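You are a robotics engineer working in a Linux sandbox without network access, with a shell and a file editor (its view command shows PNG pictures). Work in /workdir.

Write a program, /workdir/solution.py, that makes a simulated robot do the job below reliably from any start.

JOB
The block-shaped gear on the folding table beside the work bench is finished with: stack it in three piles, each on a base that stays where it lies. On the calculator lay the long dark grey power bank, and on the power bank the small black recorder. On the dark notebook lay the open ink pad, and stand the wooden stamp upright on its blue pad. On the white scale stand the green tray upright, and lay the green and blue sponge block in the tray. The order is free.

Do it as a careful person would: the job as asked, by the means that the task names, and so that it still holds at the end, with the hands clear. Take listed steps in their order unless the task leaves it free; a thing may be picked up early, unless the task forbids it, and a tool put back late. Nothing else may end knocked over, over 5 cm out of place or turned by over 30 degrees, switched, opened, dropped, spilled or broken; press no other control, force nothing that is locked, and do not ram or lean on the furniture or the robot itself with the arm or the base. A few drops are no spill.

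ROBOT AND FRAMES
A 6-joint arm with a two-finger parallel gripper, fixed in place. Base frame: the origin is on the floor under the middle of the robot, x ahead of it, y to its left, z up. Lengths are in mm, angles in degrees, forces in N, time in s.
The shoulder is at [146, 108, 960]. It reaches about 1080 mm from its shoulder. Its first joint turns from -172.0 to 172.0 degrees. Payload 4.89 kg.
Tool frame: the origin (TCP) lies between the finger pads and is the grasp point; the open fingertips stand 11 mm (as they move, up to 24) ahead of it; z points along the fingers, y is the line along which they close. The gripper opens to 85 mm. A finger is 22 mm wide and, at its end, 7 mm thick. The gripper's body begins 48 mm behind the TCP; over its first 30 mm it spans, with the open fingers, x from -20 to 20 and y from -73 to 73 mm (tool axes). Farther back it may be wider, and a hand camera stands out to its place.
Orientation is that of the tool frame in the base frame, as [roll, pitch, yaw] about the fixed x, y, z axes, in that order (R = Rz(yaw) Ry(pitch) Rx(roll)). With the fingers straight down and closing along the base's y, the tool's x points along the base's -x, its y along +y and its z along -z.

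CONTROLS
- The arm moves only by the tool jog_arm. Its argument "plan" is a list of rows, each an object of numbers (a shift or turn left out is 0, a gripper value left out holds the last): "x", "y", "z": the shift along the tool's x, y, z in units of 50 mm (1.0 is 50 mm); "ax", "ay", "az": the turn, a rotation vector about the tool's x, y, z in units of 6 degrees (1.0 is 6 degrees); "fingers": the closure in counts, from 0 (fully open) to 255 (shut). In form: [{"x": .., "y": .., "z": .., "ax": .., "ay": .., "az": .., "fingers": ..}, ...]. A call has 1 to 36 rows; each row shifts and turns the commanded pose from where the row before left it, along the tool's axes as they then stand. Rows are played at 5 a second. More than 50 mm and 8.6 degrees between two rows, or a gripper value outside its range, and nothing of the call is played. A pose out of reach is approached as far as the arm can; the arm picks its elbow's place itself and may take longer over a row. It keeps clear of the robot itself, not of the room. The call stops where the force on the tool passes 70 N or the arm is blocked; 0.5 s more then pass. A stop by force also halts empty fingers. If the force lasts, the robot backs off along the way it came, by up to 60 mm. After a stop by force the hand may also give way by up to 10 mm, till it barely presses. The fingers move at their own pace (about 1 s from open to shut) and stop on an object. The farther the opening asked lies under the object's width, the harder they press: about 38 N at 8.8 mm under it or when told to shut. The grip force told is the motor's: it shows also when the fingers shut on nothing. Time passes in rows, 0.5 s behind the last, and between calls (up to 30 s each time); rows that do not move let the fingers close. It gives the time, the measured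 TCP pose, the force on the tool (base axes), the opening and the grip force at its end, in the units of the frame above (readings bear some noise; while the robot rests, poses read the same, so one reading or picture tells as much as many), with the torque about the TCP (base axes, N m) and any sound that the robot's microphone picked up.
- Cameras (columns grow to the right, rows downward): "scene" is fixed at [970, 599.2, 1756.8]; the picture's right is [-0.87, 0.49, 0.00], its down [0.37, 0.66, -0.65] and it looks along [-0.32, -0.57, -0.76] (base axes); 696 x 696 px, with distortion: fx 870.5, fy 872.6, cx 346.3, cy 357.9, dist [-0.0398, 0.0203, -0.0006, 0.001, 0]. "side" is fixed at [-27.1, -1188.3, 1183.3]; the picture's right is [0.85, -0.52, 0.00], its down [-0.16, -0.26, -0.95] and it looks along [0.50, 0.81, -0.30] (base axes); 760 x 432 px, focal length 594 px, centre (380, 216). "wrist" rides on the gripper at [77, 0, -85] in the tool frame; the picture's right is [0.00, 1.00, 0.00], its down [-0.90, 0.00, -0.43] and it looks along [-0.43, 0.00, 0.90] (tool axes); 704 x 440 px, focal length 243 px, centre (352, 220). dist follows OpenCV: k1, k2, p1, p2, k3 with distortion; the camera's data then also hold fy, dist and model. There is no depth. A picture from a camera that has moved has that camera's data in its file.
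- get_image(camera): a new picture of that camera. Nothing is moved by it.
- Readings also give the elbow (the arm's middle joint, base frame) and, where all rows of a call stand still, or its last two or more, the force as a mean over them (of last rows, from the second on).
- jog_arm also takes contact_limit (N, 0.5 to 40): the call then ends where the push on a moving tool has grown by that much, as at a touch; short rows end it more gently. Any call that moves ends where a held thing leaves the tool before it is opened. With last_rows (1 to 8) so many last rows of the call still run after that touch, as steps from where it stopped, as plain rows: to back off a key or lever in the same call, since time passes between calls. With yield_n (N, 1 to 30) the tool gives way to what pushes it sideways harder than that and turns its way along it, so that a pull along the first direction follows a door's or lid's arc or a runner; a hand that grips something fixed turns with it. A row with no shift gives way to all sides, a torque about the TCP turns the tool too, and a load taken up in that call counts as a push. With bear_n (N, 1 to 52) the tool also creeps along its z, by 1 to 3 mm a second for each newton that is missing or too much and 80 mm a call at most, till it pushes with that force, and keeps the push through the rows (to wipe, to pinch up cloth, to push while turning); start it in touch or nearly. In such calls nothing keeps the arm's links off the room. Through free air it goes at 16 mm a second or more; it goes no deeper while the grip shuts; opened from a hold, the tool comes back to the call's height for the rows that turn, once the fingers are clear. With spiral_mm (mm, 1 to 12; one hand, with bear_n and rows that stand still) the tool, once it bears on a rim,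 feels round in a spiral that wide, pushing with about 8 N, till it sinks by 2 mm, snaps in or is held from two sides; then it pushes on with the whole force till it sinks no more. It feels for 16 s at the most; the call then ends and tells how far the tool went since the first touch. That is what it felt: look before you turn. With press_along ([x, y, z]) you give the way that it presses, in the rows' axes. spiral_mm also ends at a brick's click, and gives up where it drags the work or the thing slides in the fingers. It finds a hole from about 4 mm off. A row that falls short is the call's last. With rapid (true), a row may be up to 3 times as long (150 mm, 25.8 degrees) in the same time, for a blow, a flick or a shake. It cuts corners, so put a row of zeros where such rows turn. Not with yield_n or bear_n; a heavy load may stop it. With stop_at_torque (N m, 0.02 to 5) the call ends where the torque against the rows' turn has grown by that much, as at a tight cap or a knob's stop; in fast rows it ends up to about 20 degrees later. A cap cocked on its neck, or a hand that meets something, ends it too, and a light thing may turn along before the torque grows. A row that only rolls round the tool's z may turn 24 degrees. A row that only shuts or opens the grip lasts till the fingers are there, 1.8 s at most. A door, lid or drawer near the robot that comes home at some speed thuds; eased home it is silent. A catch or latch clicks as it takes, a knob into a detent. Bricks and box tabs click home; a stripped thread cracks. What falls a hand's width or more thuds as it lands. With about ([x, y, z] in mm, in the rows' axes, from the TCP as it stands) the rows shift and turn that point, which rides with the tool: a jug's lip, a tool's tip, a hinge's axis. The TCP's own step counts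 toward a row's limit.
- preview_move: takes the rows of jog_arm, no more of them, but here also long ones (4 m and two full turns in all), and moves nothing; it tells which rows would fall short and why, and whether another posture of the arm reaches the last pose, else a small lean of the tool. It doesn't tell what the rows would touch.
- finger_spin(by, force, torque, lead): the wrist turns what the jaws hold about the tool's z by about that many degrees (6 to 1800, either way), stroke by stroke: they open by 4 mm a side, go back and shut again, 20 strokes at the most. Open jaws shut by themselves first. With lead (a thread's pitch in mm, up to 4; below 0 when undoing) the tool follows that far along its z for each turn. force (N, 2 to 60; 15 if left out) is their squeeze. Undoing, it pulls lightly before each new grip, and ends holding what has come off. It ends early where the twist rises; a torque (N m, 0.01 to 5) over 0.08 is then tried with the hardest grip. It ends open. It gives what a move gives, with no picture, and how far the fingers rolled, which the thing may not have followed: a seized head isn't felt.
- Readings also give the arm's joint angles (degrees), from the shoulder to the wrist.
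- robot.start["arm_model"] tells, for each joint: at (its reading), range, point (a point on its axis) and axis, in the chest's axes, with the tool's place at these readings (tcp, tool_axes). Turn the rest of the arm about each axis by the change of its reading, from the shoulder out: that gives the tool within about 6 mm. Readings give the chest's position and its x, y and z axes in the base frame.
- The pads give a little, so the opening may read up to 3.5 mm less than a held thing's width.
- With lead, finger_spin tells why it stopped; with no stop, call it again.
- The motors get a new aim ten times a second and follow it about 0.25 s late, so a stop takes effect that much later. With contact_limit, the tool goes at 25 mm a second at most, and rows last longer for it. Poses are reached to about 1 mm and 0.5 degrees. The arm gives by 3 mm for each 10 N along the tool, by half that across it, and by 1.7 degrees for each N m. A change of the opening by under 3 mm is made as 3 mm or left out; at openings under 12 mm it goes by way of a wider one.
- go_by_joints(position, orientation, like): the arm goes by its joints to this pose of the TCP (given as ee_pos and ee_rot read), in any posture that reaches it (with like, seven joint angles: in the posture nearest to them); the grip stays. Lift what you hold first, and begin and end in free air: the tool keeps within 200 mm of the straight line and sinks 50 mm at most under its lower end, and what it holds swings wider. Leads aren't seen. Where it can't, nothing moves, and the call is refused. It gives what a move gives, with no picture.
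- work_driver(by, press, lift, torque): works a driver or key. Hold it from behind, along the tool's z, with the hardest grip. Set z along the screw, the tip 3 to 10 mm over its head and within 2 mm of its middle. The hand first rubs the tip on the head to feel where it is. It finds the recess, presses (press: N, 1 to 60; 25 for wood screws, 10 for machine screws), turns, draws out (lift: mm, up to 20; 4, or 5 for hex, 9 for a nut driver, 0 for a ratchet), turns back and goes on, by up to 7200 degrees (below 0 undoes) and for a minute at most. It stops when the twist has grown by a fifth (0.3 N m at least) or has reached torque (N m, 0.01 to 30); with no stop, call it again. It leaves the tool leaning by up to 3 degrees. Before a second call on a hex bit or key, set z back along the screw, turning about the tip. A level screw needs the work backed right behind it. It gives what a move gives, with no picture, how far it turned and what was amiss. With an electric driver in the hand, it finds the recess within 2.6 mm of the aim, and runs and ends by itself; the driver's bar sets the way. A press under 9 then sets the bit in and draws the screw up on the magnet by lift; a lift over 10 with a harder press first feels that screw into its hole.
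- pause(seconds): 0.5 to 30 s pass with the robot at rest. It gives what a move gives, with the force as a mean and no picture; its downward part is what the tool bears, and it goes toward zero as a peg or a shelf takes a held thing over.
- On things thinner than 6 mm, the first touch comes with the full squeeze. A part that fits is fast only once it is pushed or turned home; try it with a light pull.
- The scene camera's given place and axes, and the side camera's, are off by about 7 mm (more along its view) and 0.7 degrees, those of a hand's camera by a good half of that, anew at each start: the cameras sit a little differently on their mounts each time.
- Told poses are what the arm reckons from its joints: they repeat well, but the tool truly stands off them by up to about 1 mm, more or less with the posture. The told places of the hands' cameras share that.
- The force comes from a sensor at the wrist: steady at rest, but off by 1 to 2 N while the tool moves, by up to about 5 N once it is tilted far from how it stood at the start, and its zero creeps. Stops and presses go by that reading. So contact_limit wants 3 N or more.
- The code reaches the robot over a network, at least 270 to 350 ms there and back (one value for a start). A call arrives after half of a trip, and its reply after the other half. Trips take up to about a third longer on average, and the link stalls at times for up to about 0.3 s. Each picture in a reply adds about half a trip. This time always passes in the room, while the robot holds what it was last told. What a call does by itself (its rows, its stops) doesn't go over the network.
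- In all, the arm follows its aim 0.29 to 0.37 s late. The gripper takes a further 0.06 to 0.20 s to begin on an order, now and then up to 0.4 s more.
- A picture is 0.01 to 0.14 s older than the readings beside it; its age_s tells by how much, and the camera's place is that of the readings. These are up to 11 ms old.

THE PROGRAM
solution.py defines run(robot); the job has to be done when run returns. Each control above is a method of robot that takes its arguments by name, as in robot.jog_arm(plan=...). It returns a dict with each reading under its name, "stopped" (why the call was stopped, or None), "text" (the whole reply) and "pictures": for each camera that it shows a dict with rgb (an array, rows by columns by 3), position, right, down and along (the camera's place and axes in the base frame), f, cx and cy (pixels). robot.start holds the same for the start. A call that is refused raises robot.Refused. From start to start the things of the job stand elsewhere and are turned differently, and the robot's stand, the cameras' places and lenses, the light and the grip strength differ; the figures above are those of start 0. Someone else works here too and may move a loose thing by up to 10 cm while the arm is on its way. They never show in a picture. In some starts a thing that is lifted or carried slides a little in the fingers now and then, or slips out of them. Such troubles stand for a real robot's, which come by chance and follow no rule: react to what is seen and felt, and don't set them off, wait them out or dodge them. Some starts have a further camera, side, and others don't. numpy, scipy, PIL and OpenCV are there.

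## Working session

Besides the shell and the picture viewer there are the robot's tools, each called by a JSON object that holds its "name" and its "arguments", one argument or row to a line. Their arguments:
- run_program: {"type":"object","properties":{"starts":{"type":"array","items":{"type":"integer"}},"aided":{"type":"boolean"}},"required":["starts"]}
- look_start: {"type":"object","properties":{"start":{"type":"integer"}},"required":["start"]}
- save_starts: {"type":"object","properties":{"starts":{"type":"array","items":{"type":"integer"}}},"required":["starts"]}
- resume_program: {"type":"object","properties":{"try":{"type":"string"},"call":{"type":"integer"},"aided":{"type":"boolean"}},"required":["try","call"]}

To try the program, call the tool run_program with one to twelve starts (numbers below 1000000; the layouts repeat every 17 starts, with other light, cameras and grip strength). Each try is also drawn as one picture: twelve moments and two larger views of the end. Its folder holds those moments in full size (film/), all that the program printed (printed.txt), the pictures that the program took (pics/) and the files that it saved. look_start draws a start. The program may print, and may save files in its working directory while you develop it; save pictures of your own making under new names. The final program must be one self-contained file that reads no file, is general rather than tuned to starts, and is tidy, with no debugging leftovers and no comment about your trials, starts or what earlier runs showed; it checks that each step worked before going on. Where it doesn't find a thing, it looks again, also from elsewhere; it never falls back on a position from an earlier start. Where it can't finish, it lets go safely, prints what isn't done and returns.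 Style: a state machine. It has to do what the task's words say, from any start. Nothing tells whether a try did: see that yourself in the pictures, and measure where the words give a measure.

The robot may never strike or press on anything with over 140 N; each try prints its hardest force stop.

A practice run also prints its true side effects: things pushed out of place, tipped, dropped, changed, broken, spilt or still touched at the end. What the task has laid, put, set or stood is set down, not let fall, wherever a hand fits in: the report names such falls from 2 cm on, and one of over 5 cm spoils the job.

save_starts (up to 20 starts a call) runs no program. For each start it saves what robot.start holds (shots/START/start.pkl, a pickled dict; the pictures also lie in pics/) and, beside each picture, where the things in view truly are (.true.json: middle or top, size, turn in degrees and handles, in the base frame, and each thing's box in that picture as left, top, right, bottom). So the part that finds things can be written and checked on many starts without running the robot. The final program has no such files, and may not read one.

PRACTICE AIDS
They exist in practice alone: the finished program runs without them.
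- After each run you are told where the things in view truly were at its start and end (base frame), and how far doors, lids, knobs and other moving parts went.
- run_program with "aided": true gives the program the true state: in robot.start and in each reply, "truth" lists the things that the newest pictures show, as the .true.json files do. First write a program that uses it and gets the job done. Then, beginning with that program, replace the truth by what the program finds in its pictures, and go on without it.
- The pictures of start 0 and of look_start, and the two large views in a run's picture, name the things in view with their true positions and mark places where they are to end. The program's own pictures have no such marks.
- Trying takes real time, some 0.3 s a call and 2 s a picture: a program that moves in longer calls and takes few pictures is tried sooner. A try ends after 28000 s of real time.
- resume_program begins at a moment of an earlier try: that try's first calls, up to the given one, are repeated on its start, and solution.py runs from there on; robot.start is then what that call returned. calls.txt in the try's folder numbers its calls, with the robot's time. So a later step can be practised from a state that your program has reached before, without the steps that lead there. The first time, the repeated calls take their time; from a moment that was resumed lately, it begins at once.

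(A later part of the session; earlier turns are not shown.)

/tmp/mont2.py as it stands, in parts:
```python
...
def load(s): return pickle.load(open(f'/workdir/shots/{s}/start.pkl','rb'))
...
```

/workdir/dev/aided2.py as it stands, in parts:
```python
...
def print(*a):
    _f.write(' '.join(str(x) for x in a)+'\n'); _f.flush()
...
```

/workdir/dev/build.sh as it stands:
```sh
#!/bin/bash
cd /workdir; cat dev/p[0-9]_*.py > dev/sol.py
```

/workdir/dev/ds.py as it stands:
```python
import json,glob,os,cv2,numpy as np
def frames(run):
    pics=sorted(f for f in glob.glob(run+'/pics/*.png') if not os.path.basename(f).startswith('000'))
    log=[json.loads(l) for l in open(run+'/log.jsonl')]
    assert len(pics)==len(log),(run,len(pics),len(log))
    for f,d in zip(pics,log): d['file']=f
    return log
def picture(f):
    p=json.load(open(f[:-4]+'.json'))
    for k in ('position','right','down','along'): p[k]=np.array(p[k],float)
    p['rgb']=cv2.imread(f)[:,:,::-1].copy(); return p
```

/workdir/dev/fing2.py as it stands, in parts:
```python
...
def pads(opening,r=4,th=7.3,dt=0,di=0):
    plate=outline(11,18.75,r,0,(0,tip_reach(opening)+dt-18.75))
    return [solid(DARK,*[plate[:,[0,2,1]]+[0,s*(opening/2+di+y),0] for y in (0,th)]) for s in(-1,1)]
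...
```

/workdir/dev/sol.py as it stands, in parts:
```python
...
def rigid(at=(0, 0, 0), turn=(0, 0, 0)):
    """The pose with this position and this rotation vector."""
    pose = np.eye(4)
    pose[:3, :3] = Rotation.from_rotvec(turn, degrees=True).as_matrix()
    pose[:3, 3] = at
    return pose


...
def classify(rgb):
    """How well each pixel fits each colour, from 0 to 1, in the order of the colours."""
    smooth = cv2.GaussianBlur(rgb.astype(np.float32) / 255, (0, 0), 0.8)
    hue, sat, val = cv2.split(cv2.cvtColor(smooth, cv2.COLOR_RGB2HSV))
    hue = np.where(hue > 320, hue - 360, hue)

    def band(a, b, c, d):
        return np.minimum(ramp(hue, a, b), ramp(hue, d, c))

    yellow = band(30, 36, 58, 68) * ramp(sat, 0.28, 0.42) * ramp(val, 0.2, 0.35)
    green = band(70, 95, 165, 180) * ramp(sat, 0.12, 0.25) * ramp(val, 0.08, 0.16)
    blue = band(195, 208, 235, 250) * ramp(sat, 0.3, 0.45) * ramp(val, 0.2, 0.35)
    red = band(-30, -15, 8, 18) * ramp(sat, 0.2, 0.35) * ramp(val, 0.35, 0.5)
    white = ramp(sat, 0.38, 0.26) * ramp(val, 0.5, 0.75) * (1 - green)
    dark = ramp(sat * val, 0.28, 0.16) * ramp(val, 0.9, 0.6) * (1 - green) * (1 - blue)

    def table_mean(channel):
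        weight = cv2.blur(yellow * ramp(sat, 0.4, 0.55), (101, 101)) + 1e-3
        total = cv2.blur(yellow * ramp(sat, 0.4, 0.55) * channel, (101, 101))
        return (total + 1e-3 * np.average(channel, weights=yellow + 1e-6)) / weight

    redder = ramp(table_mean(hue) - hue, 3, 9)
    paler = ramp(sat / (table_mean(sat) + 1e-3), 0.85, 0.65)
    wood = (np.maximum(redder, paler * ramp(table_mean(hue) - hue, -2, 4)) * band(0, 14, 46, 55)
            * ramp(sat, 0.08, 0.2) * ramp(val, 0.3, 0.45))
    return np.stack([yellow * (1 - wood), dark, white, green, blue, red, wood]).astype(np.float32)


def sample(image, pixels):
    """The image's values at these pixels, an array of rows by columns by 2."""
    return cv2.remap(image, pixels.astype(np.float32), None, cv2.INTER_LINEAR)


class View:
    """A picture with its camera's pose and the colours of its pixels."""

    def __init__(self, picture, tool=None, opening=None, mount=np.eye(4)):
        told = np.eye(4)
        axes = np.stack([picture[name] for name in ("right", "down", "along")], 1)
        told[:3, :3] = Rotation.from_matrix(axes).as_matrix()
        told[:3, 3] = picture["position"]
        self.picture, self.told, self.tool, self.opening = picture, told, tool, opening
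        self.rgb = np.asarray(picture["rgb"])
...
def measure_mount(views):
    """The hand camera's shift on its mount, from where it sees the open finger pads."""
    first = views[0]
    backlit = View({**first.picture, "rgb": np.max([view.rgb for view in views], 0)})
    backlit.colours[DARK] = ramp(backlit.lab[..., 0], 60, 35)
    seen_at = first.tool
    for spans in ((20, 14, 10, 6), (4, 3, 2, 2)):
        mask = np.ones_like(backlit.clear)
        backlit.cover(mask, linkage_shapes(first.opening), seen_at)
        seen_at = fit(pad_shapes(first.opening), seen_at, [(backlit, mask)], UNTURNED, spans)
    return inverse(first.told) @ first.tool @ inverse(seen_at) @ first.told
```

View /tmp/v/a.png

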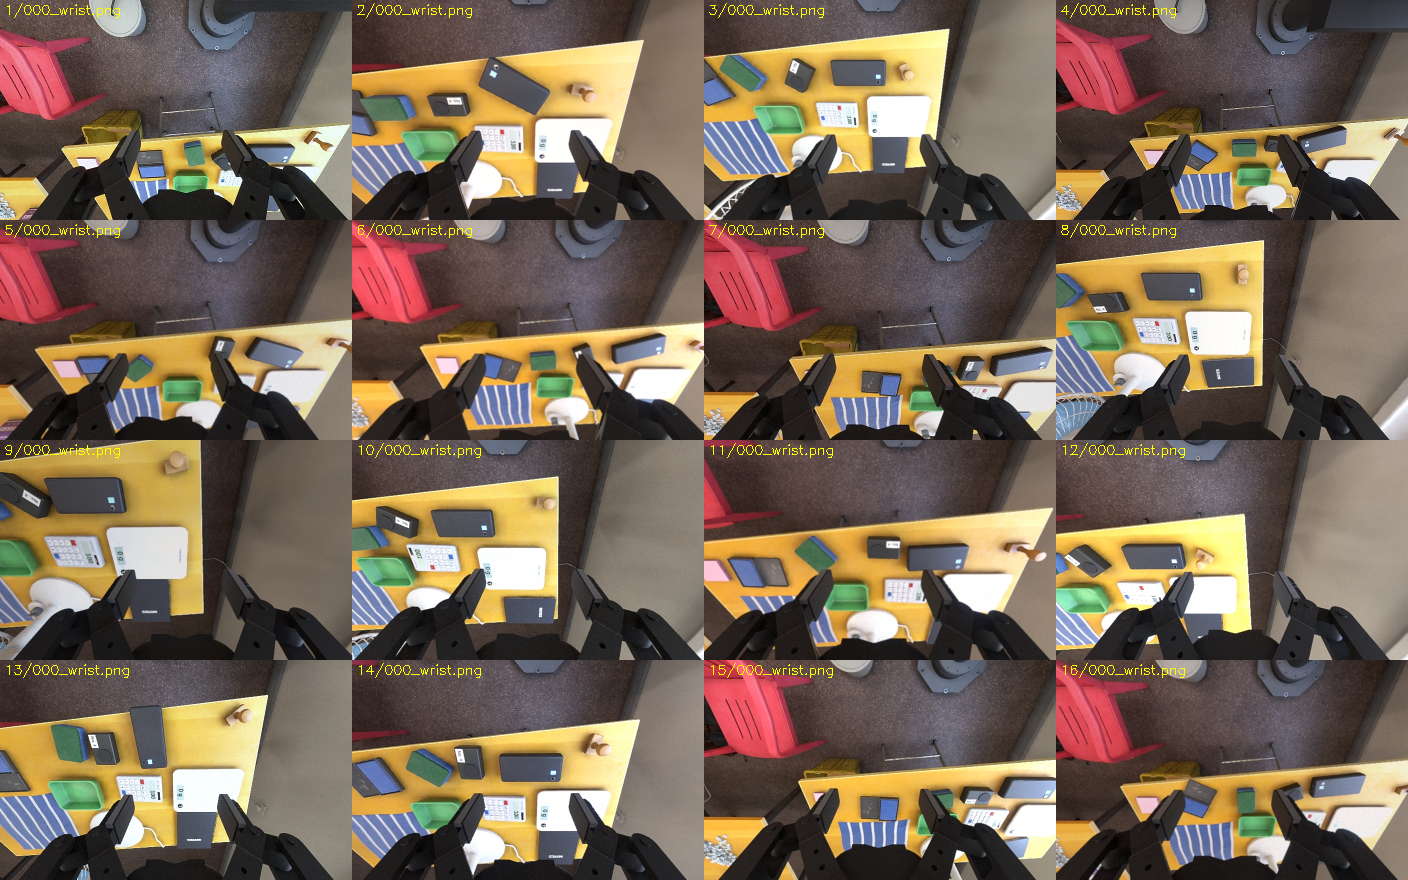

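```bash
cd /workdir && cat > dev/p1_geometry.py <<'E'
"""Stacks six things on three bases: the calculator, the notebook and the scale.

The hand camera is calibrated on the fingers, and the things are found by fitting their
shapes to its pictures. Grips and routes are planned on a height map of what was found.
Lengths are in mm, angles in degrees, forces in N. A pose is a 4 x 4 matrix, and a thing's
origin is the middle of its underside.
"""
from collections import Counter, namedtuple
from enum import Enum, auto
from functools import lru_cache
from itertools import product

import cv2
import numpy as np
from scipy.optimize import linprog
from scipy.spatial import ConvexHull
from scipy.spatial.transform import Rotation


# ---------------------------------------------------------------- geometry

UP = np.array([0.0, 0.0, 1.0])


def rigid(at=(0, 0, 0), turn=(0, 0, 0)):
    """The pose with this position and this rotation vector."""
    pose = np.eye(4)
    pose[:3, :3] = Rotation.from_rotvec(turn, degrees=True).as_matrix()
    pose[:3, 3] = at
    return pose


def inverse(pose):
    return np.linalg.inv(pose)


def apply(pose, points):
    """The points moved by a pose, or by each pose of an array of them."""
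    turned = np.asarray(points, float) @ np.swapaxes(pose[..., :3, :3], -1, -2)
    return turned + (pose[:3, 3] if pose.ndim == 2 else pose[..., None, :3, 3])


def shifted(pose, by):
    return rigid(by) @ pose


def turned(pose, turn, about):
    return rigid(about, turn) @ shifted(pose, -about)


def place_of(pose):
    return pose[..., :3, 3]


def turn_of(pose):
    return Rotation.from_matrix(pose[:3, :3]).as_rotvec(degrees=True)


def tilt_of(pose):
    return np.degrees(np.arccos(np.clip(pose[2, 2], -1, 1)))


def wrap(angle):
    return (angle + 180) % 360 - 180


def length(vectors):
    return np.linalg.norm(vectors, axis=-1)


def unit(vectors):
    return vectors / (length(vectors)[..., None] + 1e-9)


def ramp(value, zero, one):
    return np.clip((value - zero) / (one - zero), 0, 1)


def grid(low, high, cell):
    """Points of a level grid that covers a box, as an array of rows by columns by 2."""
    x, y = (np.arange(np.floor(a / cell), np.ceil(b / cell) + 1) * cell for a, b in zip(low, high))
    return np.stack(np.meshgrid(x, y), -1)


def outline(half_x, half_y, radius, z, at=(0, 0), slope=0.0):
    """Points round a rectangle with rounded corners, at height z."""
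    steps = 7 if radius > 8 else 4
    angle = np.radians(np.arange(4)[:, None] * 90 + np.linspace(0, 90, steps))
    corner = np.array([[1, 1], [-1, 1], [-1, -1], [1, -1]]) * [half_x - radius, half_y - radius]
    arcs = corner[:, None] + radius * np.stack([np.cos(angle), np.sin(angle)], -1)
    flat = arcs.reshape(-1, 2) + at
    return np.c_[flat, z + slope * flat[:, 1]]


def disc(radius, z, at=(0, 0)):
    angle = np.linspace(0, 2 * np.pi, 16 + int(radius / 3), endpoint=False)
    return np.c_[at[0] + radius * np.cos(angle), at[1] + radius * np.sin(angle), 0 * angle + z]


def block(x, y, z):
    return np.array(list(product(x, y, z)), float)


def inside(polygon, points):
    """Which points lie within this convex, counter-clockwise polygon."""
    sides = np.roll(polygon, -1, 0) - polygon
    away = points[..., None, :] - polygon
    return (sides[:, 0] * away[..., 1] - sides[:, 1] * away[..., 0] >= 0).all(-1)


E
cat > dev/p2_shapes.py <<'E'
# ---------------------------------------------------------------- shapes

YELLOW, DARK, WHITE, GREEN, MOSS, BLUE, RED, WOOD, HIDDEN = range(9)
SOLID, MARK, HOLLOW = range(3)
CELL = 2.0

Part = namedtuple("Part", "kind colour points")


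def solid(colour, *outlines):
    """A convex body spanned by these outlines."""
    return Part(SOLID, colour, np.vstack(outlines))


def mark(colour, points):
    """A flat patch of another colour on a thing's top."""
    return Part(MARK, colour, points)


def hollow(*outlines):
    """A recess in a thing's top."""
    return Part(HOLLOW, None, np.vstack(outlines))


WEDGE = 0.054

SHAPES = {
    "fan": [
        solid(WHITE, disc(107, 2), disc(107, 10), disc(50, 30))],
    "scale": [
        solid(WHITE, outline(78, 104.5, 20, 0), outline(85, 110, 20, 15), outline(84, 109, 20, 18)),
        mark(DARK, disc(9, 19, (55, -86)))],
    "calculator": [
        solid(WHITE, outline(50, 72.5, 8, 0), outline(50, 72.5, 8, 14, slope=WEDGE),
              outline(48, 71, 7, 15.7, slope=WEDGE)),
        mark(RED, outline(8.5, 6, 1, 18.5, (-34, 12.5), WEDGE)),
        mark(BLUE, outline(8.5, 6, 1, 18.5, (9.5, -54.5), WEDGE)),
        mark(DARK, outline(16.7, 3.6, 1, 15.7, (22, 62), WEDGE))],
    "tray": [
        solid(GREEN, outline(62, 47, 14, 0), outline(73, 58, 19, 33.5), outline(73, 58, 19, 35)),
        hollow(outline(61, 46, 12, 4), outline(66.5, 51.5, 14, 35))],
    "ink pad": [
        solid(DARK, outline(54, 35, 3, 0, (0, 36.5)), outline(54, 35, 3, 8.5, (0, 36.5))),
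        solid(DARK, outline(54, 36, 3, 0, (0, -36)), outline(54, 36, 3, 16, (0, -36))),
        hollow(outline(51, 33, 2, 4, (0, 35)), outline(51, 33, 2, 9, (0, 35))),
        hollow(outline(51, 33, 2, 14, (0, -36)), outline(51, 33, 2, 17, (0, -36))),
        mark(BLUE, outline(49.5, 31, 1, 13.5, (0, -36)))],
    "notebook": [
        solid(DARK, outline(74.5, 105, 4, 0, (2.5, 0)), outline(74.5, 105, 4, 12, (2.5, 0)))],
    "power bank": [
        solid(DARK, outline(35.5, 79, 4, 0), outline(38.5, 82, 7, 4.5), outline(38.5, 82, 7, 23),
              outline(34, 77.5, 4, 28)),
        mark(WHITE, outline(5.8, 6.8, 1, 28, (8.3, 59)))],
    "recorder": [
        solid(DARK, outline(27.5, 42.5, 3, 0), outline(29.5, 44.5, 4.5, 3),
              outline(29.5, 44.5, 4.5, 26), outline(27, 41, 3, 30)),
        mark(WHITE, outline(9.2, 17.2, 1, 30, (16, -24)))],
    "sponge": [
        solid(BLUE, outline(32, 47, 7, 0), outline(32, 47, 7, 24.5)),
        solid(MOSS, outline(32, 47, 7, 24.5), outline(32, 47, 7, 31))],
    "stamp": [
        solid(WOOD, outline(25.7, 12.4, 1, 0), outline(25.7, 12.4, 1, 16)),
        solid(WOOD, disc(6.3, 16), disc(6.3, 34)),
        solid(WOOD, disc(6.3, 34), disc(14.3, 55), disc(12, 65), disc(4, 68))],
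}

BUTTONS = {"scale": (55, -86, 19), "power bank": (25, 59, 28)}

OTHER_RESTS = {
    "stamp": [(90, 0, 0), (0, 90, 0)],
    "sponge": [(180, 0, 0), (0, 90, 0)],
    "recorder": [(0, 90, 0)],
}


def corners_of(parts):
    return np.vstack([part.points for part in parts])


def relief(parts, pose):
    """Grid points that the shape covers, with its lowest and highest z: (xy, low, high)."""
    corners = apply(pose, corners_of(parts))[:, :2]
    flat = grid(corners.min(0), corners.max(0), CELL).reshape(-1, 2)
    low, high = np.full(len(flat), np.inf), np.full(len(flat), -np.inf)
    for part in parts:
        if part.kind == MARK:
            continue
        planes = ConvexHull(apply(pose, part.points)).equations
        rise = np.where(abs(planes[:, 2]) < 1e-6, 1e-6, planes[:, 2])
        z = -(flat @ planes[:, :2].T + planes[:, 3]) / rise
        enters, leaves = z[:, rise < 0].max(1), z[:, rise > 0].min(1)
        hit = enters < leaves
        if part.kind == SOLID:
            low[hit], high[hit] = np.minimum(low, enters)[hit], np.maximum(high, leaves)[hit]
        elif tilt_of(pose) < 45:
            high[hit] = np.minimum(high, enters)[hit]
    covered = low < high
    return flat[covered], low[covered], high[covered]


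class Terrain:
    """A height map of the table and of the things on it."""

    EXTENT = 1400

    def __init__(self, heights):
        self.heights = heights

    @classmethod
    def of(cls, things, table_top):
        terrain = cls(np.full((int(2 * cls.EXTENT / CELL),) * 2, table_top, np.float32))
        for thing in things:
            flat, _, high = relief(thing.parts, thing.pose)
            np.maximum.at(terrain.heights, terrain.cells(flat), high)
        return terrain

    def cells(self, points):
        index = np.rint((points[..., :2] + self.EXTENT) / CELL).astype(int)
        index = np.clip(index, 0, len(self.heights) - 1)
        return index[..., 0], index[..., 1]

    def under(self, points):
        return self.heights[self.cells(points)]

    def gap(self, points):
        """How far the lowest-lying of these points is above the terrain."""
        return (points[..., 2] - self.under(points)).min(-1)

    def widened(self, margin):
        size = 2 * int(margin / CELL) + 1
        brush = cv2.getStructuringElement(cv2.MORPH_ELLIPSE, (size, size))
        return Terrain(cv2.dilate(self.heights, brush))

    def settle(self, parts, pose):
        """The pose in which the shape comes to rest when it is let down from this one."""
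        flat, low, high = relief(parts, pose)
        middle = np.average(np.c_[flat, low], 0, weights=high - low)
        away = flat - middle[:2]
        lack = self.under(middle[:2] + 0.9 * away) - low
        some = slice(None, None, 1 + len(flat) // 700)
        plane = linprog([1, 0, 0], -np.c_[np.ones(len(flat)), away][some], -lack[some],
                        bounds=[(None, None), (-1, 1), (-1, 1)]).x
        turn = np.degrees(np.arctan([plane[2], -plane[1], 0]))
        return shifted(turned(pose, turn, middle), plane[0] * UP)


# ---------------------------------------------------------------- the hand

FULL_OPENING = 85.1


def tip_reach(opening):
    """How far the fingertips stand ahead of the TCP at this opening."""
    return np.sqrt(57.15 ** 2 - (opening / 2 - 5.3) ** 2) - 32.4


def pad_shapes(opening):
    """The two finger pads in the tool frame."""
    plate = outline(11, 18.75, 3.5, 0, (0, tip_reach(opening) - 18.75))[:, [0, 2, 1]]
    return [solid(DARK, *(plate + (0, side * (opening / 2 + y), 0) for y in (0, 7)))
            for side in (-1, 1)]


def linkage_shapes(opening):
    """The palm and the links behind the pads."""
    inner, tip = opening / 2, tip_reach(opening)
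    parts = [solid(DARK, block((-15, 15), (-15, 15), [-50]), block((-15, 15), (-30, 30), [-75]))]
    for side in (-1, 1):
        def slab(half_x, y, z):
            return block((-half_x, half_x), side * np.array(y), z)
        parts += [solid(DARK, slab(8, [inner + 7], [tip - 8]),
                        slab(8, [inner + 7, inner + 13], [tip - 16, tip - 45])),
                  solid(DARK, slab(20, [inner + 7, inner + 17], [tip - 42, tip - 50]),
                        slab(20, [5, 20], [-80])),
                  solid(DARK, slab(14, [inner + 10, inner + 34], [tip - 46]),
                        slab(14, [25, 70], [-90]))]
    return parts


HOUSINGS = [solid(DARK, block((40, 100), (-25, 25), (-110, -70))),
            solid(DARK, block((-57, -35), (-25, 25), (-118, -80))),
            solid(DARK, block((-40, 40), (-40, 40), (-190, -95)))]


@lru_cache
def hand_points(opening):
    """Points all over the hand, in the tool frame."""
    share = np.linspace(0, 1, 7)[:, None, None, None]
    pieces = []
    for part in pad_shapes(opening) + linkage_shapes(opening) + HOUSINGS:
        pieces.append((share * part.points[:, None] + (1 - share) * part.points).reshape(-1, 3))
    points = np.vstack(pieces)
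    spacing = np.where(points[:, 2:] > tip_reach(opening) - 20, 3, 12)
    return points[np.unique(np.c_[spacing, np.rint(points / spacing)], True, axis=0)[1]]


E
cat > dev/p3_vision.py <<'E'
# ---------------------------------------------------------------- pictures

Rim = namedtuple("Rim", "points pixels normals colours alike")


def classify(rgb):
    """How well each pixel fits each colour, from 0 to 1, in the order of the colours."""
    smooth = cv2.GaussianBlur(rgb.astype(np.float32) / 255, (0, 0), 0.8)
    hue, sat, val = cv2.split(cv2.cvtColor(smooth, cv2.COLOR_RGB2HSV))
    hue = np.where(hue > 320, hue - 360, hue)

    def band(a, b, c, d):
        return np.minimum(ramp(hue, a, b), ramp(hue, d, c))

    yellow = band(30, 36, 58, 68) * ramp(sat, 0.28, 0.42) * ramp(val, 0.2, 0.35)
    green = band(70, 95, 165, 180) * ramp(sat, 0.12, 0.25) * ramp(val, 0.08, 0.16)
    blue = band(195, 208, 235, 250) * ramp(sat, 0.3, 0.45) * ramp(val, 0.2, 0.35)
    red = band(-30, -15, 8, 18) * ramp(sat, 0.2, 0.35) * ramp(val, 0.35, 0.5)
    white = ramp(sat, 0.38, 0.26) * ramp(val, 0.5, 0.75) * (1 - green)
    dark = ramp(sat * val, 0.28, 0.16) * ramp(val, 0.9, 0.6) * (1 - green) * (1 - blue)
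    table = yellow * ramp(sat, 0.4, 0.55) + 1e-4

    def table_mean(channel):
        return cv2.blur(table * channel, (101, 101)) / cv2.blur(table, (101, 101))

    redder = table_mean(hue) - hue
    paler = ramp(sat / (table_mean(sat) + 1e-3), 0.85, 0.65)
    wood = (np.maximum(ramp(redder, 3, 9), paler * ramp(redder, -2, 4)) * band(0, 14, 46, 55)
            * ramp(sat, 0.08, 0.2) * ramp(val, 0.3, 0.45))
    light = ramp(val / np.average(val, weights=table), 0.5, 0.65)
    colours = yellow * (1 - wood), dark, white, green * light, green * (1 - light), blue, red, wood
    return np.array(colours, np.float32)


def sample(image, pixels):
    """The image's values at these pixels, an array of rows by columns by 2."""
    return cv2.remap(image, pixels.astype(np.float32), None, cv2.INTER_LINEAR)


def label_at(labels, pixels):
    index = np.rint(np.clip(pixels, 0, np.array(labels.shape[::-1]) - 1)).astype(int)
    return labels[index[..., 1], index[..., 0]]


class View:
    """A picture with its camera's pose and the colours of its pixels."""

    def __init__(self, picture, mount=np.eye(4), tool=None, opening=FULL_OPENING):
        told = rigid(picture["position"])
        axes = np.stack([picture[name] for name in ("right", "down", "along")], 1)
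        told[:3, :3] = Rotation.from_matrix(axes).as_matrix()
        self.camera = told @ mount
        self.to_camera, self.eye = inverse(self.camera), place_of(self.camera)
        self.focus = np.array([picture["f"], picture.get("fy", picture["f"])])
        self.middle = np.array([picture["cx"], picture["cy"]]) - 0.5
        rgb = np.asarray(picture["rgb"])
        self.colours = classify(rgb)
        lab = cv2.cvtColor(rgb.astype(np.float32) / 255, cv2.COLOR_RGB2Lab)
        self.lab = cv2.GaussianBlur(lab, (0, 0), 0.7)
        self.blank = np.full(rgb.shape[:2], HIDDEN, np.uint8)
        self.blank[2:-2, 2:-2] = DARK
        if tool is not None:
            self.paint(self.blank, pad_shapes(opening) + linkage_shapes(opening), tool, HIDDEN)

    def project(self, points):
        local = apply(self.to_camera, points)
        return local[..., :2] / np.maximum(local[..., 2:], 1) * self.focus + self.middle

    def in_front(self, points):
        """Corners of what remains of a convex body once all behind the lens is cut off."""
        depth = apply(self.to_camera, points)[:, 2:] - 10
        ahead = depth[:, 0] > 0
        share = depth[ahead, None] / (depth[ahead, None] - depth[~ahead])
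        cuts = points[ahead, None] * (1 - share) + points[~ahead] * share
        return np.vstack([points[ahead], cuts.reshape(-1, 3)])

    def paint(self, labels, parts, pose, colour=None):
        """Draws the parts into a picture of labels; what is hidden gets a small margin."""
        for part in parts:
            points = self.in_front(apply(pose, part.points))
            if part.kind != HOLLOW and len(points):
                polygon = cv2.convexHull(np.rint(self.project(points)).astype(np.int32))
                cv2.fillConvexPoly(labels, polygon, part.colour if colour is None else colour)
                if colour == HIDDEN:
                    cv2.polylines(labels, [polygon], True, HIDDEN, 5)

    def contour(self, corners):
        """A convex body's outline: its polygon, and points and normals all along it."""
        pixels = self.project(corners)
        hull = cv2.convexHull(pixels.astype(np.float32), returnPoints=False)[:, 0]
        following = np.roll(hull, -1)
        sides = pixels[following] - pixels[hull]
        spans = length(sides) + 1e-6
        ends = np.cumsum(spans)
        along = np.linspace(0, ends[-1], int(np.clip(ends[-1] / 4, 8, 160)), False)
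        side = np.searchsorted(ends, along, "right")
        share = ((ends[side] - along) / spans[side])[:, None]
        points = corners[hull[side]] * share + corners[following[side]] * (1 - share)
        return pixels[hull], points, unit(sides[side][:, ::-1] * [1, -1])

    def rim(self, parts, pose, backdrop):
        """The points of the shape's outline that should show, and their share of all."""
        facing = unit(self.eye - place_of(pose)) @ pose[:3, 2] > 0.3
        parts = [part for part in parts if part.kind == SOLID or part.kind == MARK and facing]
        contours = [self.contour(apply(pose, part.points)) for part in parts]
        pieces = []
        for part, (own, points, normals) in zip(parts, contours):
            pixels, free = self.project(points), np.ones(len(points), bool)
            for other, (polygon, _, _) in zip(parts, contours):
                if polygon is not own and part.kind == other.kind == SOLID:
                    free &= ~inside(polygon, pixels + 1.5 * normals)
            alike = (label_at(backdrop, pixels + 2 * normals) == part.colour) & (part.kind == SOLID)
            colours = np.full(len(points), part.colour)
            pieces.append([column[free] for column in (points, pixels, normals, colours, alike)])
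        whole = Rim(*map(np.concatenate, zip(*pieces)))
        shown = label_at(backdrop, whole.pixels) != HIDDEN
        return Rim(*(column[shown] for column in whole)), shown.mean()

    def edges(self, rim, span):
        """The best edge within span pixels across each point of the rim: (offset, strength)."""
        steps = np.arange(-span - 3.0, span + 3.5, 0.5)
        lines = rim.pixels[:, None] + steps[:, None] * rim.normals[:, None]
        lab = sample(self.lab, lines)
        fits = np.zeros(lines.shape[:2], np.float32)
        for colour in np.unique(rim.colours):
            fits[rim.colours == colour] = sample(self.colours[colour], lines[rim.colours == colour])
        contrast = length(lab[:, 7:-3] - lab[:, 3:-7])
        peak = np.zeros(contrast.shape, bool)
        middle = contrast[:, 1:-1]
        peak[:, 1:-1] = (middle >= contrast[:, :-2]) & (middle > contrast[:, 2:])
        inner, outer = fits[:, :-10], abs(fits[:, 10:] - rim.alike[:, None])
        strength = peak * contrast / (contrast + 6) * (0.3 + 0.7 * inner) * (1 - 0.6 * outer)
        offsets = steps[5:-5]
        best = np.argmax(strength * np.exp(-0.5 * (offsets / span) ** 2), 1)
        best, rows = np.clip(best, 1, len(offsets) - 2), np.arange(len(best))
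        before, at, after = (contrast[rows, best + k] for k in (-1, 0, 1))
        between = np.clip((after - before) / (2 * (2 * at - before - after) + 1e-6), -1, 1)
        return offsets[best] + between / 2, strength[rows, best]


# ---------------------------------------------------------------- fitting shapes

# A sight is a view with its backdrop: the colours expected behind the thing that is sought.
Sight = namedtuple("Sight", "view backdrop")

# How far a fit may shift along and turn about each axis of the base frame.
FLAT = np.array([20, 20, 1e-3, 1e-3, 1e-3, 15])
LOOSE = np.array([20, 20, 10, 10, 10, 15])
UNTURNED = np.array([5, 5, 5, 1e-3, 1e-3, 1e-3])

WIDE, NARROW = (16, 10, 6, 4, 3, 2), (6, 4, 3, 2)


def fit(parts, pose, sights, freedom, spans):
    """Moves the pose till the shape's outline lies on edges, sought in narrowing spans."""
    moved = np.zeros(6)
    for span in spans:
        slopes, offsets, strengths = [np.zeros((0, 6))], [[]], [[]]
        for view, backdrop in sights:
            rim, _ = view.rim(parts, pose, backdrop)
            if len(rim.points):
                shifts = view.project(rim.points[:, None] + np.eye(3)) - rim.pixels[:, None]
                across = (shifts * rim.normals[:, None]).sum(2)
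                turning = np.radians(np.cross(rim.points - place_of(pose), across))
                offset, strength = view.edges(rim, span)
                slopes.append(np.c_[across, turning])
                offsets.append(offset)
                strengths.append(strength)
        slopes, offsets, strengths = map(np.concatenate, (slopes, offsets, strengths))
        step, scale = np.zeros(6), span
        for _ in range(4):
            weighted = slopes.T * strengths / (1 + ((offsets - slopes @ step) / scale) ** 2)
            step = np.linalg.solve(weighted @ slopes + np.diag(freedom ** -2.0),
                                   weighted @ offsets - moved * freedom ** -2.0)
            scale = max(scale / 2, 0.7)
        pose = shifted(turned(pose, step[3:], place_of(pose)), step[:3])
        moved += step
    return pose


def support(parts, pose, sights):
    """How well edges bear the pose out, from 0 to 1, and the best share of it in sight."""
    found, sought, best_share = 0.0, 3.0, 0.0
    for view, backdrop in sights:
        rim, share = view.rim(parts, pose, backdrop)
        if len(rim.points):
            offsets, strength = view.edges(rim, 4)
            weights = np.where(rim.alike, 0.25, 1)
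            found += weights @ (strength * np.exp(-0.5 * (offsets / 2.5) ** 2))
            sought += weights.sum()
            best_share = max(best_share, share)
    return found / sought, best_share


def measure_mount(pictures, tool):
    """The hand camera's shift on its mount, from where it sees the open finger pads."""
    brightest = np.max([picture["rgb"] for picture in pictures], 0)
    view = View({**pictures[0], "rgb": brightest})
    view.colours[DARK] = ramp(view.lab[..., 0], 60, 35)
    seen_at = tool
    for spans in ((20, 14, 10, 6), NARROW):
        backdrop = np.full_like(view.blank, YELLOW)
        view.paint(backdrop, linkage_shapes(FULL_OPENING), seen_at, HIDDEN)
        seen_at = fit(pad_shapes(FULL_OPENING), seen_at, [Sight(view, backdrop)], UNTURNED, spans)
    return view.to_camera @ tool @ inverse(seen_at) @ view.camera


def overhead(sights, flat, z, colour):
    """A colour's map on a level grid: positive where it is seen and not accounted for."""
    points = np.dstack([flat, np.full(flat.shape[:2], z)])
    total, weights = 0.0, 1e-4
    for view, backdrop in sights:
        pixels = view.project(points)
        behind = label_at(backdrop, pixels)
        weight = (behind != HIDDEN) * unit(view.eye - points)[..., 2] ** 6
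        value = sample(view.colours[colour], pixels) - 0.4
        total += weight * np.where(behind == colour, np.minimum(value, 0), value)
        weights += weight
    return (total / weights).astype(np.float32)


def stencils(parts, pose, cell):
    """Weights for each colour of the shape as seen from above, with a negative ring round it."""
    half = int(length(apply(pose, corners_of(parts))[:, :2]).max() / cell) + 5
    labels = np.full((2 * half + 1,) * 2, HIDDEN, np.uint8)
    drawn = [part for part in parts if part.kind == SOLID or part.kind == MARK and pose[2, 2] > 0.9]
    for part in sorted(drawn, key=lambda part: (part.kind, apply(pose, part.points)[:, 2].max())):
        polygon = np.rint(apply(pose, part.points)[:, :2] / cell * 0.95 + half).astype(np.int32)
        cv2.fillConvexPoly(labels, cv2.convexHull(polygon), part.colour)
    body = (labels != HIDDEN).astype(np.uint8)
    ring = cv2.dilate(body, np.ones((7, 7))) - cv2.dilate(body, np.ones((3, 3)))
    areas = Counter(labels[labels != HIDDEN].tolist())
    weights = {colour: (labels == colour) / np.sqrt(area * body.sum())
               for colour, area in areas.items()}
    weights[max(areas, key=areas.get)] -= 0.7 * ring / ring.sum()
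    return weights


def likely_poses(parts, rest, sights, flat, level, allowed, count):
    """Poses at which the colours match the shape best, lying that way up at that level."""
    cell = flat[0, 1, 0] - flat[0, 0, 0]
    corners = apply(rest, corners_of(parts))
    rest = shifted(rest, -(corners.min(0) + corners.max(0)) / 2)
    height = np.ptp(corners[:, 2])
    maps = {part.colour: overhead(sights, flat, level + min(height, 30), part.colour)
            for part in parts if part.kind != HOLLOW}
    lyings = [rigid(turn=yaw * UP) @ rest for yaw in range(0, 360, 12)]
    match = np.array([sum(cv2.filter2D(maps[colour], -1, weights, borderType=cv2.BORDER_CONSTANT)
                          for colour, weights in stencils(parts, lying, cell).items())
                      for lying in lyings])
    match[:, ~allowed] = -1
    poses = []
    for _ in range(count):
        turn, row, column = np.unravel_index(match.argmax(), match.shape)
        poses.append(shifted(lyings[turn], (*flat[row, column], level + height / 2)))
        for near in np.arange(turn - 2, turn + 3) % len(lyings):
            match[near, length(flat - flat[row, column]) < 25] = -1
    return poses


E
cat > dev/p4_world.py <<'E'
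# ---------------------------------------------------------------- the room

SURE, DOUBTFUL = 0.45, 0.3
FAN_HEAD_HEIGHT, FAN_HEAD_RADIUS = 265, 142


class Table:
    """The yellow table top: a rectangle that is found in pictures."""

    def __init__(self, views, top):
        cell = 5.0
        flat = grid((0, -1300), (1400, 1300), cell)
        sights = [Sight(view, view.blank) for view in views]
        yellow = (overhead(sights, flat, top, YELLOW) > 0.1).astype(np.uint8)
        yellow = cv2.morphologyEx(yellow, cv2.MORPH_OPEN, np.ones((3, 3)))
        _, patches = cv2.connectedComponents(cv2.dilate(yellow, np.ones((9, 9))))
        nearness = yellow * ramp(length(flat), 1300, 700)
        patch = np.bincount(patches.ravel(), nearness.ravel()).argmax()
        middle, size, yaw = cv2.minAreaRect(flat[(patches == patch) & (yellow > 0)].astype("f4"))
        self.top, self.half = top, np.array(size) / 2
        self.pose = rigid((*middle, top), yaw * UP)
        self.parts = [solid(YELLOW, block(*np.outer(self.half, (-1, 1)), [0]))]

    def margin(self, points):
        """How far these points are within the table's edge."""
        local = (points[..., :2] - self.pose[:2, 3]) @ self.pose[:2, :2]
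        return (self.half - abs(local)).min(-1)

    def grid(self, cell):
        corners = apply(self.pose, corners_of(self.parts))[:, :2]
        return grid(corners.min(0) - 100, corners.max(0) + 100, cell)


class Thing:
    """What is known of a thing: its last pose, from how near, and whether it is still there."""

    def __init__(self, name):
        self.name, self.parts = name, SHAPES[name]
        self.pose, self.seen_from, self.missing = None, np.inf, True

    @property
    def corners(self):
        return apply(self.pose, corners_of(self.parts))

    @property
    def middle(self):
        return (self.corners.min(0) + self.corners.max(0)) / 2

    def carries(self, other):
        """Whether the other thing lies on this one."""
        footprint = cv2.convexHull(self.corners[:, :2].astype(np.float32))[:, 0]
        return (other.corners[:, 2].min() > self.corners[:, 2].min() + 2
                and inside(footprint, other.middle[:2]))

    def note(self, pose, views):
        self.pose, self.missing = pose, False
        self.seen_from = min(length(view.eye - place_of(pose)) for view in views)


class Room:
    """The table and the things on it, as the pictures show them."""

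    def __init__(self, table):
        self.table, self.held = table, []
        self.things = {name: Thing(name) for name in SHAPES}

    def others(self, *things):
        """All things with a known pose but these."""
        return [other for other in self.things.values()
                if other.pose is not None and other not in things]

    def riders(self, thing):
        if thing.pose is None:
            return []
        return [other for other in self.others(thing, *self.held) if thing.carries(other)]

    def terrain(self, *without):
        return Terrain.of(self.others(*without, *self.held), self.table.top)

    def fan_head(self):
        fan = self.things["fan"].pose
        return None if fan is None else place_of(fan) + FAN_HEAD_HEIGHT * UP

    def sights(self, thing, views, top):
        """The views with their backdrops for a thing whose top is at about that height."""
        others = [other for other in self.others(thing) if not other.missing]
        others.sort(key=lambda other: other.corners[:, 2].max())
        sights = []
        for view in views:
            backdrop = view.blank.copy()
            view.paint(backdrop, self.table.parts, self.table.pose)
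            for other in others:
                hides = other in self.held or other.corners[:, 2].max() > top + 5
                view.paint(backdrop, other.parts, other.pose, HIDDEN if hides else None)
            backdrop[view.blank == HIDDEN] = HIDDEN
            sights.append(Sight(view, backdrop))
        return sights

    def judge(self, thing, pose, views, freedom, spans):
        """Fits the thing from this pose: (support, share in sight, fitted pose)."""
        top = apply(pose, corners_of(thing.parts))[:, 2].max()
        sights = self.sights(thing, views, top)
        pose = fit(thing.parts, pose, sights, freedom, spans)
        return *support(thing.parts, pose, sights), pose

    def find(self, thing, views, near=None, within=150):
        """Seeks the thing in these views, all over the table or within so far of a point."""
        flat = self.table.grid(4.0)
        allowed = self.table.margin(flat) > 0
        if near is not None:
            allowed &= length(flat - near[:2]) < within
        terrain = self.terrain(thing, *self.riders(thing))
        sights = self.sights(thing, views, np.inf)
        best = (0, 0, None)
        for turn in [(0, 0, 0)] + OTHER_RESTS.get(thing.name, []):
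            for guess in likely_poses(thing.parts, rigid(turn=turn), sights, flat,
                                      self.table.top, allowed, 4):
                *_, pose = self.judge(thing, terrain.settle(thing.parts, guess), views, FLAT, WIDE)
                result = self.judge(thing, pose, views, FLAT, NARROW)
                if result[1] > 0.4 and result[0] > best[0]:
                    best = result
            if best[0] > 0.6:
                break
        if best[0] > SURE:
            thing.note(best[2], views)
        return best


E
dev/build.sh
cat > dev/tv.py <<'E'
import sys,pickle; sys.path.insert(0,'/workdir/dev')
from ds import *
import sol
from sol import *
NAMES={'calculator':'calculator','notebook':'notebook','power bank':'power bank','recorder':'small recorder','ink pad':'ink pad','stamp':'rubber stamp','tray':'green parts tray','sponge':'sponge','scale':'kitchen scale pan_top'}
RUNS=['004_start0']+['005_start%d'%i for i in range(1,7)]
def tool_of(d):
    T=np.eye(4); T[:3,:3]=Rotation.from_euler('xyz',d['rot'],degrees=True).as_matrix(); T[:3,3]=d['pos']; return T
def view_of(d,m=np.eye(4)):
    p=picture(d['file']); v=View(p,m,tool_of(d),d['width']); v.rgb=p['rgb']; v.tool=tool_of(d); return v
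def true_poses(truth):
    T={t['name']+('_top' if 'top' in t else ''):t for t in truth}; out={}
    for n,k in NAMES.items():
        if k not in T: continue
        t=T[k]
        if n=='scale': P=rigid([*t['top'][:2],700],[0,0,t['yaw']])@rigid([0,-18,0]); tilt=0
        elif n=='sponge':
            c=np.array(t['corners'])[:,:2]; e=max([c[1]-c[0],c[2]-c[1]],key=np.linalg.norm)
            P=rigid([*t['centre'][:2],t['centre'][2]-16],[0,0,np.degrees(np.arctan2(e[1],e[0]))-90]); tilt=0 if t['top_z']-t['centre'][2]<18 else 9
        else:
            P=rigid([*t['centre'][:2],t['foot_top_z'][0] if t['tilt']==0 else t['centre'][2]-t['size'][2]/2],[0,0,t['yaw']]); tilt=t['tilt']
        out[n]=(P,tilt)
    return out
def rimpix(v,parts,pose): return v.rim(parts,pose,np.zeros_like(v.blank))[0].pixels if 0 else np.vstack([v.project(v.contour(apply(pose,p.points))[1]) for p in parts if p.kind!=HOLLOW])
def draw(im,v,parts,pose,col=(0,0,255),s=1):
    for p in rimpix(v,parts,pose):
        if np.abs(p).max()<3000: cv2.circle(im,tuple(np.round((p+.5)*s-.5).astype(int).tolist()),0 if s<2 else 1,col,-1)
def big(v,s): return cv2.resize(v.rgb[:,:,::-1],None,fx=s,fy=s,interpolation=cv2.INTER_CUBIC)
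def crop(v,parts,poses,size=400):
    pix=rimpix(v,parts,poses[0]); c=(pix.min(0)+pix.max(0))/2; h=(pix.max(0)-pix.min(0)).max()/2+14; s=size/2/h
    A=np.array([[s,0,size/2-s*c[0]],[0,s,size/2-s*c[1]]]); im=cv2.warpAffine((255*(v.rgb[:,:,::-1]/255.)**.8).astype(np.uint8),A,(size,size),flags=cv2.INTER_CUBIC)
    for P,col in zip(poses,[(0,0,255),(255,0,255)]):
        for p in rimpix(v,parts,P): cv2.circle(im,tuple(np.clip(np.round(A@[*p,1]),-999,9999).astype(int).tolist()),1,col,-1)
    return im
def sheet(ims,cols,f='/tmp/v/a.png'):
    ims=list(ims)
    while len(ims)%cols: ims.append(np.zeros_like(ims[0]))
    cv2.imwrite(f,np.vstack([np.hstack(ims[i:i+cols]) for i in range(0,len(ims),cols)]))
def survey_of(run): return [d for d in frames('runs/'+run) if d['tag']=='survey' and d['cam']=='wrist']
def mount_of(run):
    S=survey_of(run); return measure_mount([picture(d['file']) for d in S],tool_of(S[0]))
def held_name(d):
    t=d['tag'].split(' ',1)
    if t[0] in('lifted','held','mid','over','set'): return {v:k for k,v in NAMES.items()}[t[1]]
def error(n,P,Q):
    E=inverse(P)@Q; y=turn_of(E)[2]
    if n in('notebook','tray','sponge','stamp'): y=(y+90)%180-90
    return np.round([*(Q[:3,3]-P[:3,3]),y],1)
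E
cat > dev/t_table.py <<'E'
from tv import *
for s in range(17):
    d=pickle.load(open(f'/workdir/shots/{s}/start.pkl','rb')); T=tool_of(dict(pos=d['ee_pos'],rot=d['ee_rot']))
    V=[View(d['pictures']['scene']),View(d['pictures']['wrist'],tool=T)]
    t=Table(V,700); tr=true_poses(json.load(open(f'/workdir/shots/{s}/pics/000_scene.true.json')) if 1 else 0).get('tray')
    print(s,np.round(t.pose[:2,3]-(tr[0][:2,3]+49 if tr else 0)),np.round(t.half*2),round(turn_of(t.pose)[2],1))
E
head -c 300 shots/0/pics/000_scene.true.json; python dev/t_table.py
```

```text
{"time_s": 0.0, "things": [{"name": "power bank", "centre": [540.0, -10.0, 714.0], "size": [78.0, 165.0, 28.0], "yaw": 0.0, "tilt": 0, "foot_top_z": [700.0, 728.0], "box": [355, 370, 456, 476]}, {"name": "calculator", "centre": [690.0, -100.0, 710.0], "size": [100.0, 145.0, 20.0], "yaw": 0.0, "tilt"Traceback (most recent call last):
  File "/workdir/dev/t_table.py", line 5, in <module>
    t=Table(V,700); tr=true_poses(json.load(open(f'/workdir/shots/{s}/pics/000_scene.true.json')) if 1 else 0).get('tray')
                       ~~~~~~~~~~^^^^^^^^^^^^^^^^^^^^^^^^^^^^^^^^^^^^^^^^^^^^^^^^^^^^^^^^^^^^^^^^^^^^^^^^^^^^^
  File "/workdir/dev/tv.py", line 12, in true_poses
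    T={t['name']+('_top' if 'top' in t else ''):t for t in truth}; out={}
       ~^^^^^^^^
TypeError: string indices must be integers, not 'str'
```

```bash
cd /workdir && sed -i "s/000_scene.true.json')) if 1 else 0)/000_scene.true.json'))['things'])/" dev/t_table.py && python dev/t_table.py
cat > dev/t_survey.py <<'E'
from tv import *
import time
for run in RUNS:
    S=survey_of(run); m=mount_of(run); V=[view_of(d,m) for d in S]; TP={}
    for d in S: TP.update(true_poses(d['truth']))
    t0=time.time(); room=Room(Table(V,700)); print(run,np.round(room.table.pose[:2,3]-TP['tray'][0][:2,3]-49),np.round(room.table.half*2))
    TP['fan']=(shifted(TP['tray'][0],(189,85,0)),0); out=[]
    for n,t in room.things.items():
        sc,sh,P=room.find(t,V); out.append(f'{n[:6]} {sc:.2f} {error(n,TP[n][0],P)[[0,1,3]].tolist() if P is not None else None}')
    print('   ',' | '.join(out),round(time.time()-t0,1))
E
python dev/t_survey.py
```

```text
0 [  1. -24.] [ 597. 1082.] 5.1
1 [-55. -40.] [ 701. 1083.] 5.6
2 [-5. 13.] [556. 939.] 4.9
3 [-11.  29.] [557. 958.] 5.7
4 [-45.   2.] [ 613. 1078.] 2.4
5 [20.  9.] [ 645. 1052.] 5.2
6 [ -6. -19.] [1080.  615.] 90.0
7 [-27. -11.] [1102.  610.] 89.0
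8 [ 0. 56.] [564. 941.] 5.5
9 [-4. 57.] [545. 951.] 6.3
10 [-8. 17.] [ 553. 1031.] 4.9
11 [ -4. -46.] [552. 985.] 5.2
12 [12. 15.] [ 582. 1043.] 6.6
13 [1. 0.] [ 570. 1060.] 5.7
14 [-2. 27.] [551. 872.] 6.0
15 [-38.  -6.] [ 609. 1059.] 5.4
16 [-23. -15.] [ 626. 1077.] 3.6
004_start0 [-1. -4.] [ 551. 1061.]
    fan 0.69 [1.2, -8.2, 78.1] | scale 0.70 [-1.8, -0.3, 0.0] | calcul 0.75 [-1.9, -1.1, 0.0] | tray 0.75 [-2.5, -1.1, -0.1] | ink pa 0.77 [-2.4, -1.3, -0.0] | notebo 0.51 [-12.9, -6.7, 0.2] | power  0.73 [-1.9, -0.5, 0.1] | record 0.76 [-2.0, -1.2, 0.6] | sponge 0.58 [-2.4, -1.5, 0.4] | stamp 0.46 [-1.6, -0.8, 0.0] 5.5
005_start1 [ 4. -7.] [ 555. 1066.]
    fan 0.65 [4.5, -8.4, 10.5] | scale 0.69 [-0.2, -0.6, 0.1] | calcul 0.69 [0.5, -1.2, 0.2] | tray 0.78 [-0.1, -0.9, 0.1] | ink pa 0.75 [0.5, -1.4, 0.5] | notebo 0.65 [-0.6, -0.6, -0.0] | power  0.75 [-0.2, -1.4, -0.0] | record 0.74 [-0.0, -1.4, 0.2] | sponge 0.53 [0.2, -1.6, -0.1] | stamp 0.38 [-0.5, -1.3, 3.0] 5.7
005_start2 [ 1. -1.] [ 552. 1057.]
    fan 0.64 [3.9, -5.4, -107.0] | scale 0.65 [-1.1, 0.4, 0.2] | calcul 0.66 [1.0, 1.5, 0.2] | tray 0.73 [-1.2, 2.3, 0.1] | ink pa 0.69 [0.7, 2.7, 1.3] | notebo 0.47 [-10.5, -5.0, 1.1] | power  0.72 [-1.2, 0.1, 0.3] | record 0.73 [-0.7, 1.0, 0.4] | sponge 0.51 [0.0, 1.7, 0.5] | stamp 0.47 [-2.8, 0.6, -1.1] 5.4
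005_start3 [ 2. -7.] [ 555. 1065.]
    fan 0.66 [2.6, -9.6, -158.7] | scale 0.68 [-0.9, -1.3, -0.0] | calcul 0.68 [-0.7, -2.2, 0.1] | tray 0.77 [-1.5, -2.4, -0.0] | ink pa 0.69 [-0.9, -2.2, -0.2] | notebo 0.51 [-10.4, -2.1, 0.5] | power  0.80 [-0.8, -2.1, 0.0] | record 0.77 [-1.0, -2.5, 0.2] | sponge 0.62 [-1.0, -2.5, -0.8] | stamp 0.43 [-0.5, -1.7, 2.7] 5.0
005_start4 [-1.  0.] [ 550. 1059.]
    fan 0.59 [1.2, -4.2, 96.2] | scale 0.68 [-1.5, 1.7, -0.1] | calcul 0.65 [-1.4, 1.9, -0.4] | tray 0.74 [-2.7, 2.1, -0.1] | ink pa 0.77 [-2.4, 2.6, 0.1] | notebo 0.66 [-4.4, 1.1, 0.1] | power  0.79 [-2.0, 2.1, 0.4] | record 0.80 [-2.1, 2.4, -0.4] | sponge 0.56 [-2.2, 2.1, 0.0] | stamp 0.49 [-1.9, 3.0, -1.5] 5.6
005_start5 [ 4. -4.] [ 555. 1062.]
    fan 0.65 [5.2, -6.5, -74.4] | scale 0.64 [0.1, -0.4, 0.1] | calcul 0.68 [1.7, -0.3, 0.3] | tray 0.74 [0.3, 0.2, -0.0] | ink pa 0.70 [1.9, 0.2, 0.6] | notebo 0.68 [-0.9, -0.3, 0.3] | power  0.75 [0.2, -1.1, 0.3] | record 0.75 [0.5, -1.1, 0.5] | sponge 0.55 [1.6, 0.3, -0.1] | stamp 0.39 [-0.1, -1.4, -2.0] 5.6
005_start6 [ 9. -4.] [ 559. 1065.]
    fan 0.61 [5.3, -5.9, 145.8] | scale 0.63 [3.0, 1.6, -0.2] | calcul 0.60 [4.3, 1.2, -0.0] | tray 0.74 [1.8, 0.8, -0.4] | ink pa 0.64 [1.7, 1.6, -0.4] | notebo 0.55 [2.3, -4.6, -0.2] | power  0.77 [3.5, 1.2, -0.4] | record 0.71 [2.8, 0.9, 0.1] | sponge 0.51 [1.7, 1.8, 0.1] | stamp 0.45 [4.1, 1.1, -0.5] 5.1
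```

```bash
cd /workdir && cat > dev/t_cls.py <<'E'
from tv import *
n=sys.argv[1]; C=eval(sys.argv[2]); ims=[]
for run in RUNS:
    m=mount_of(run); F=frames('runs/'+run); row=[]
    for tag in sys.argv[3:]:
        d=[d for d in F if d['tag']==tag and d['cam']=='wrist']
        if not d: row+=[np.zeros((170,170,3),np.uint8)]*2; continue
        d=d[-1] if tag!='survey' else d[-1 if n=='stamp' else 0]; v=view_of(d,m); P=true_poses(d['truth'])[n][0]
        pix=rimpix(v,SHAPES[n],P); c=(pix.min(0)+pix.max(0))/2; h=(pix.max(0)-pix.min(0)).max()/2+14; s=85/h
        A=np.array([[s,0,85-s*c[0]],[0,s,85-s*c[1]]])
        row+=[cv2.warpAffine(v.rgb[:,:,::-1],A,(170,170)),cv2.warpAffine((255*v.colours[C].transpose(1,2,0)).astype(np.uint8),A,(170,170))]
    ims+=row
sheet(ims,2*len(sys.argv[3:]))
E
python dev/t_cls.py stamp "[WHITE,YELLOW,WOOD]" survey "hover rubber stamp" "near rubber stamp" "placed rubber stamp"
```

```text
(no output)
```

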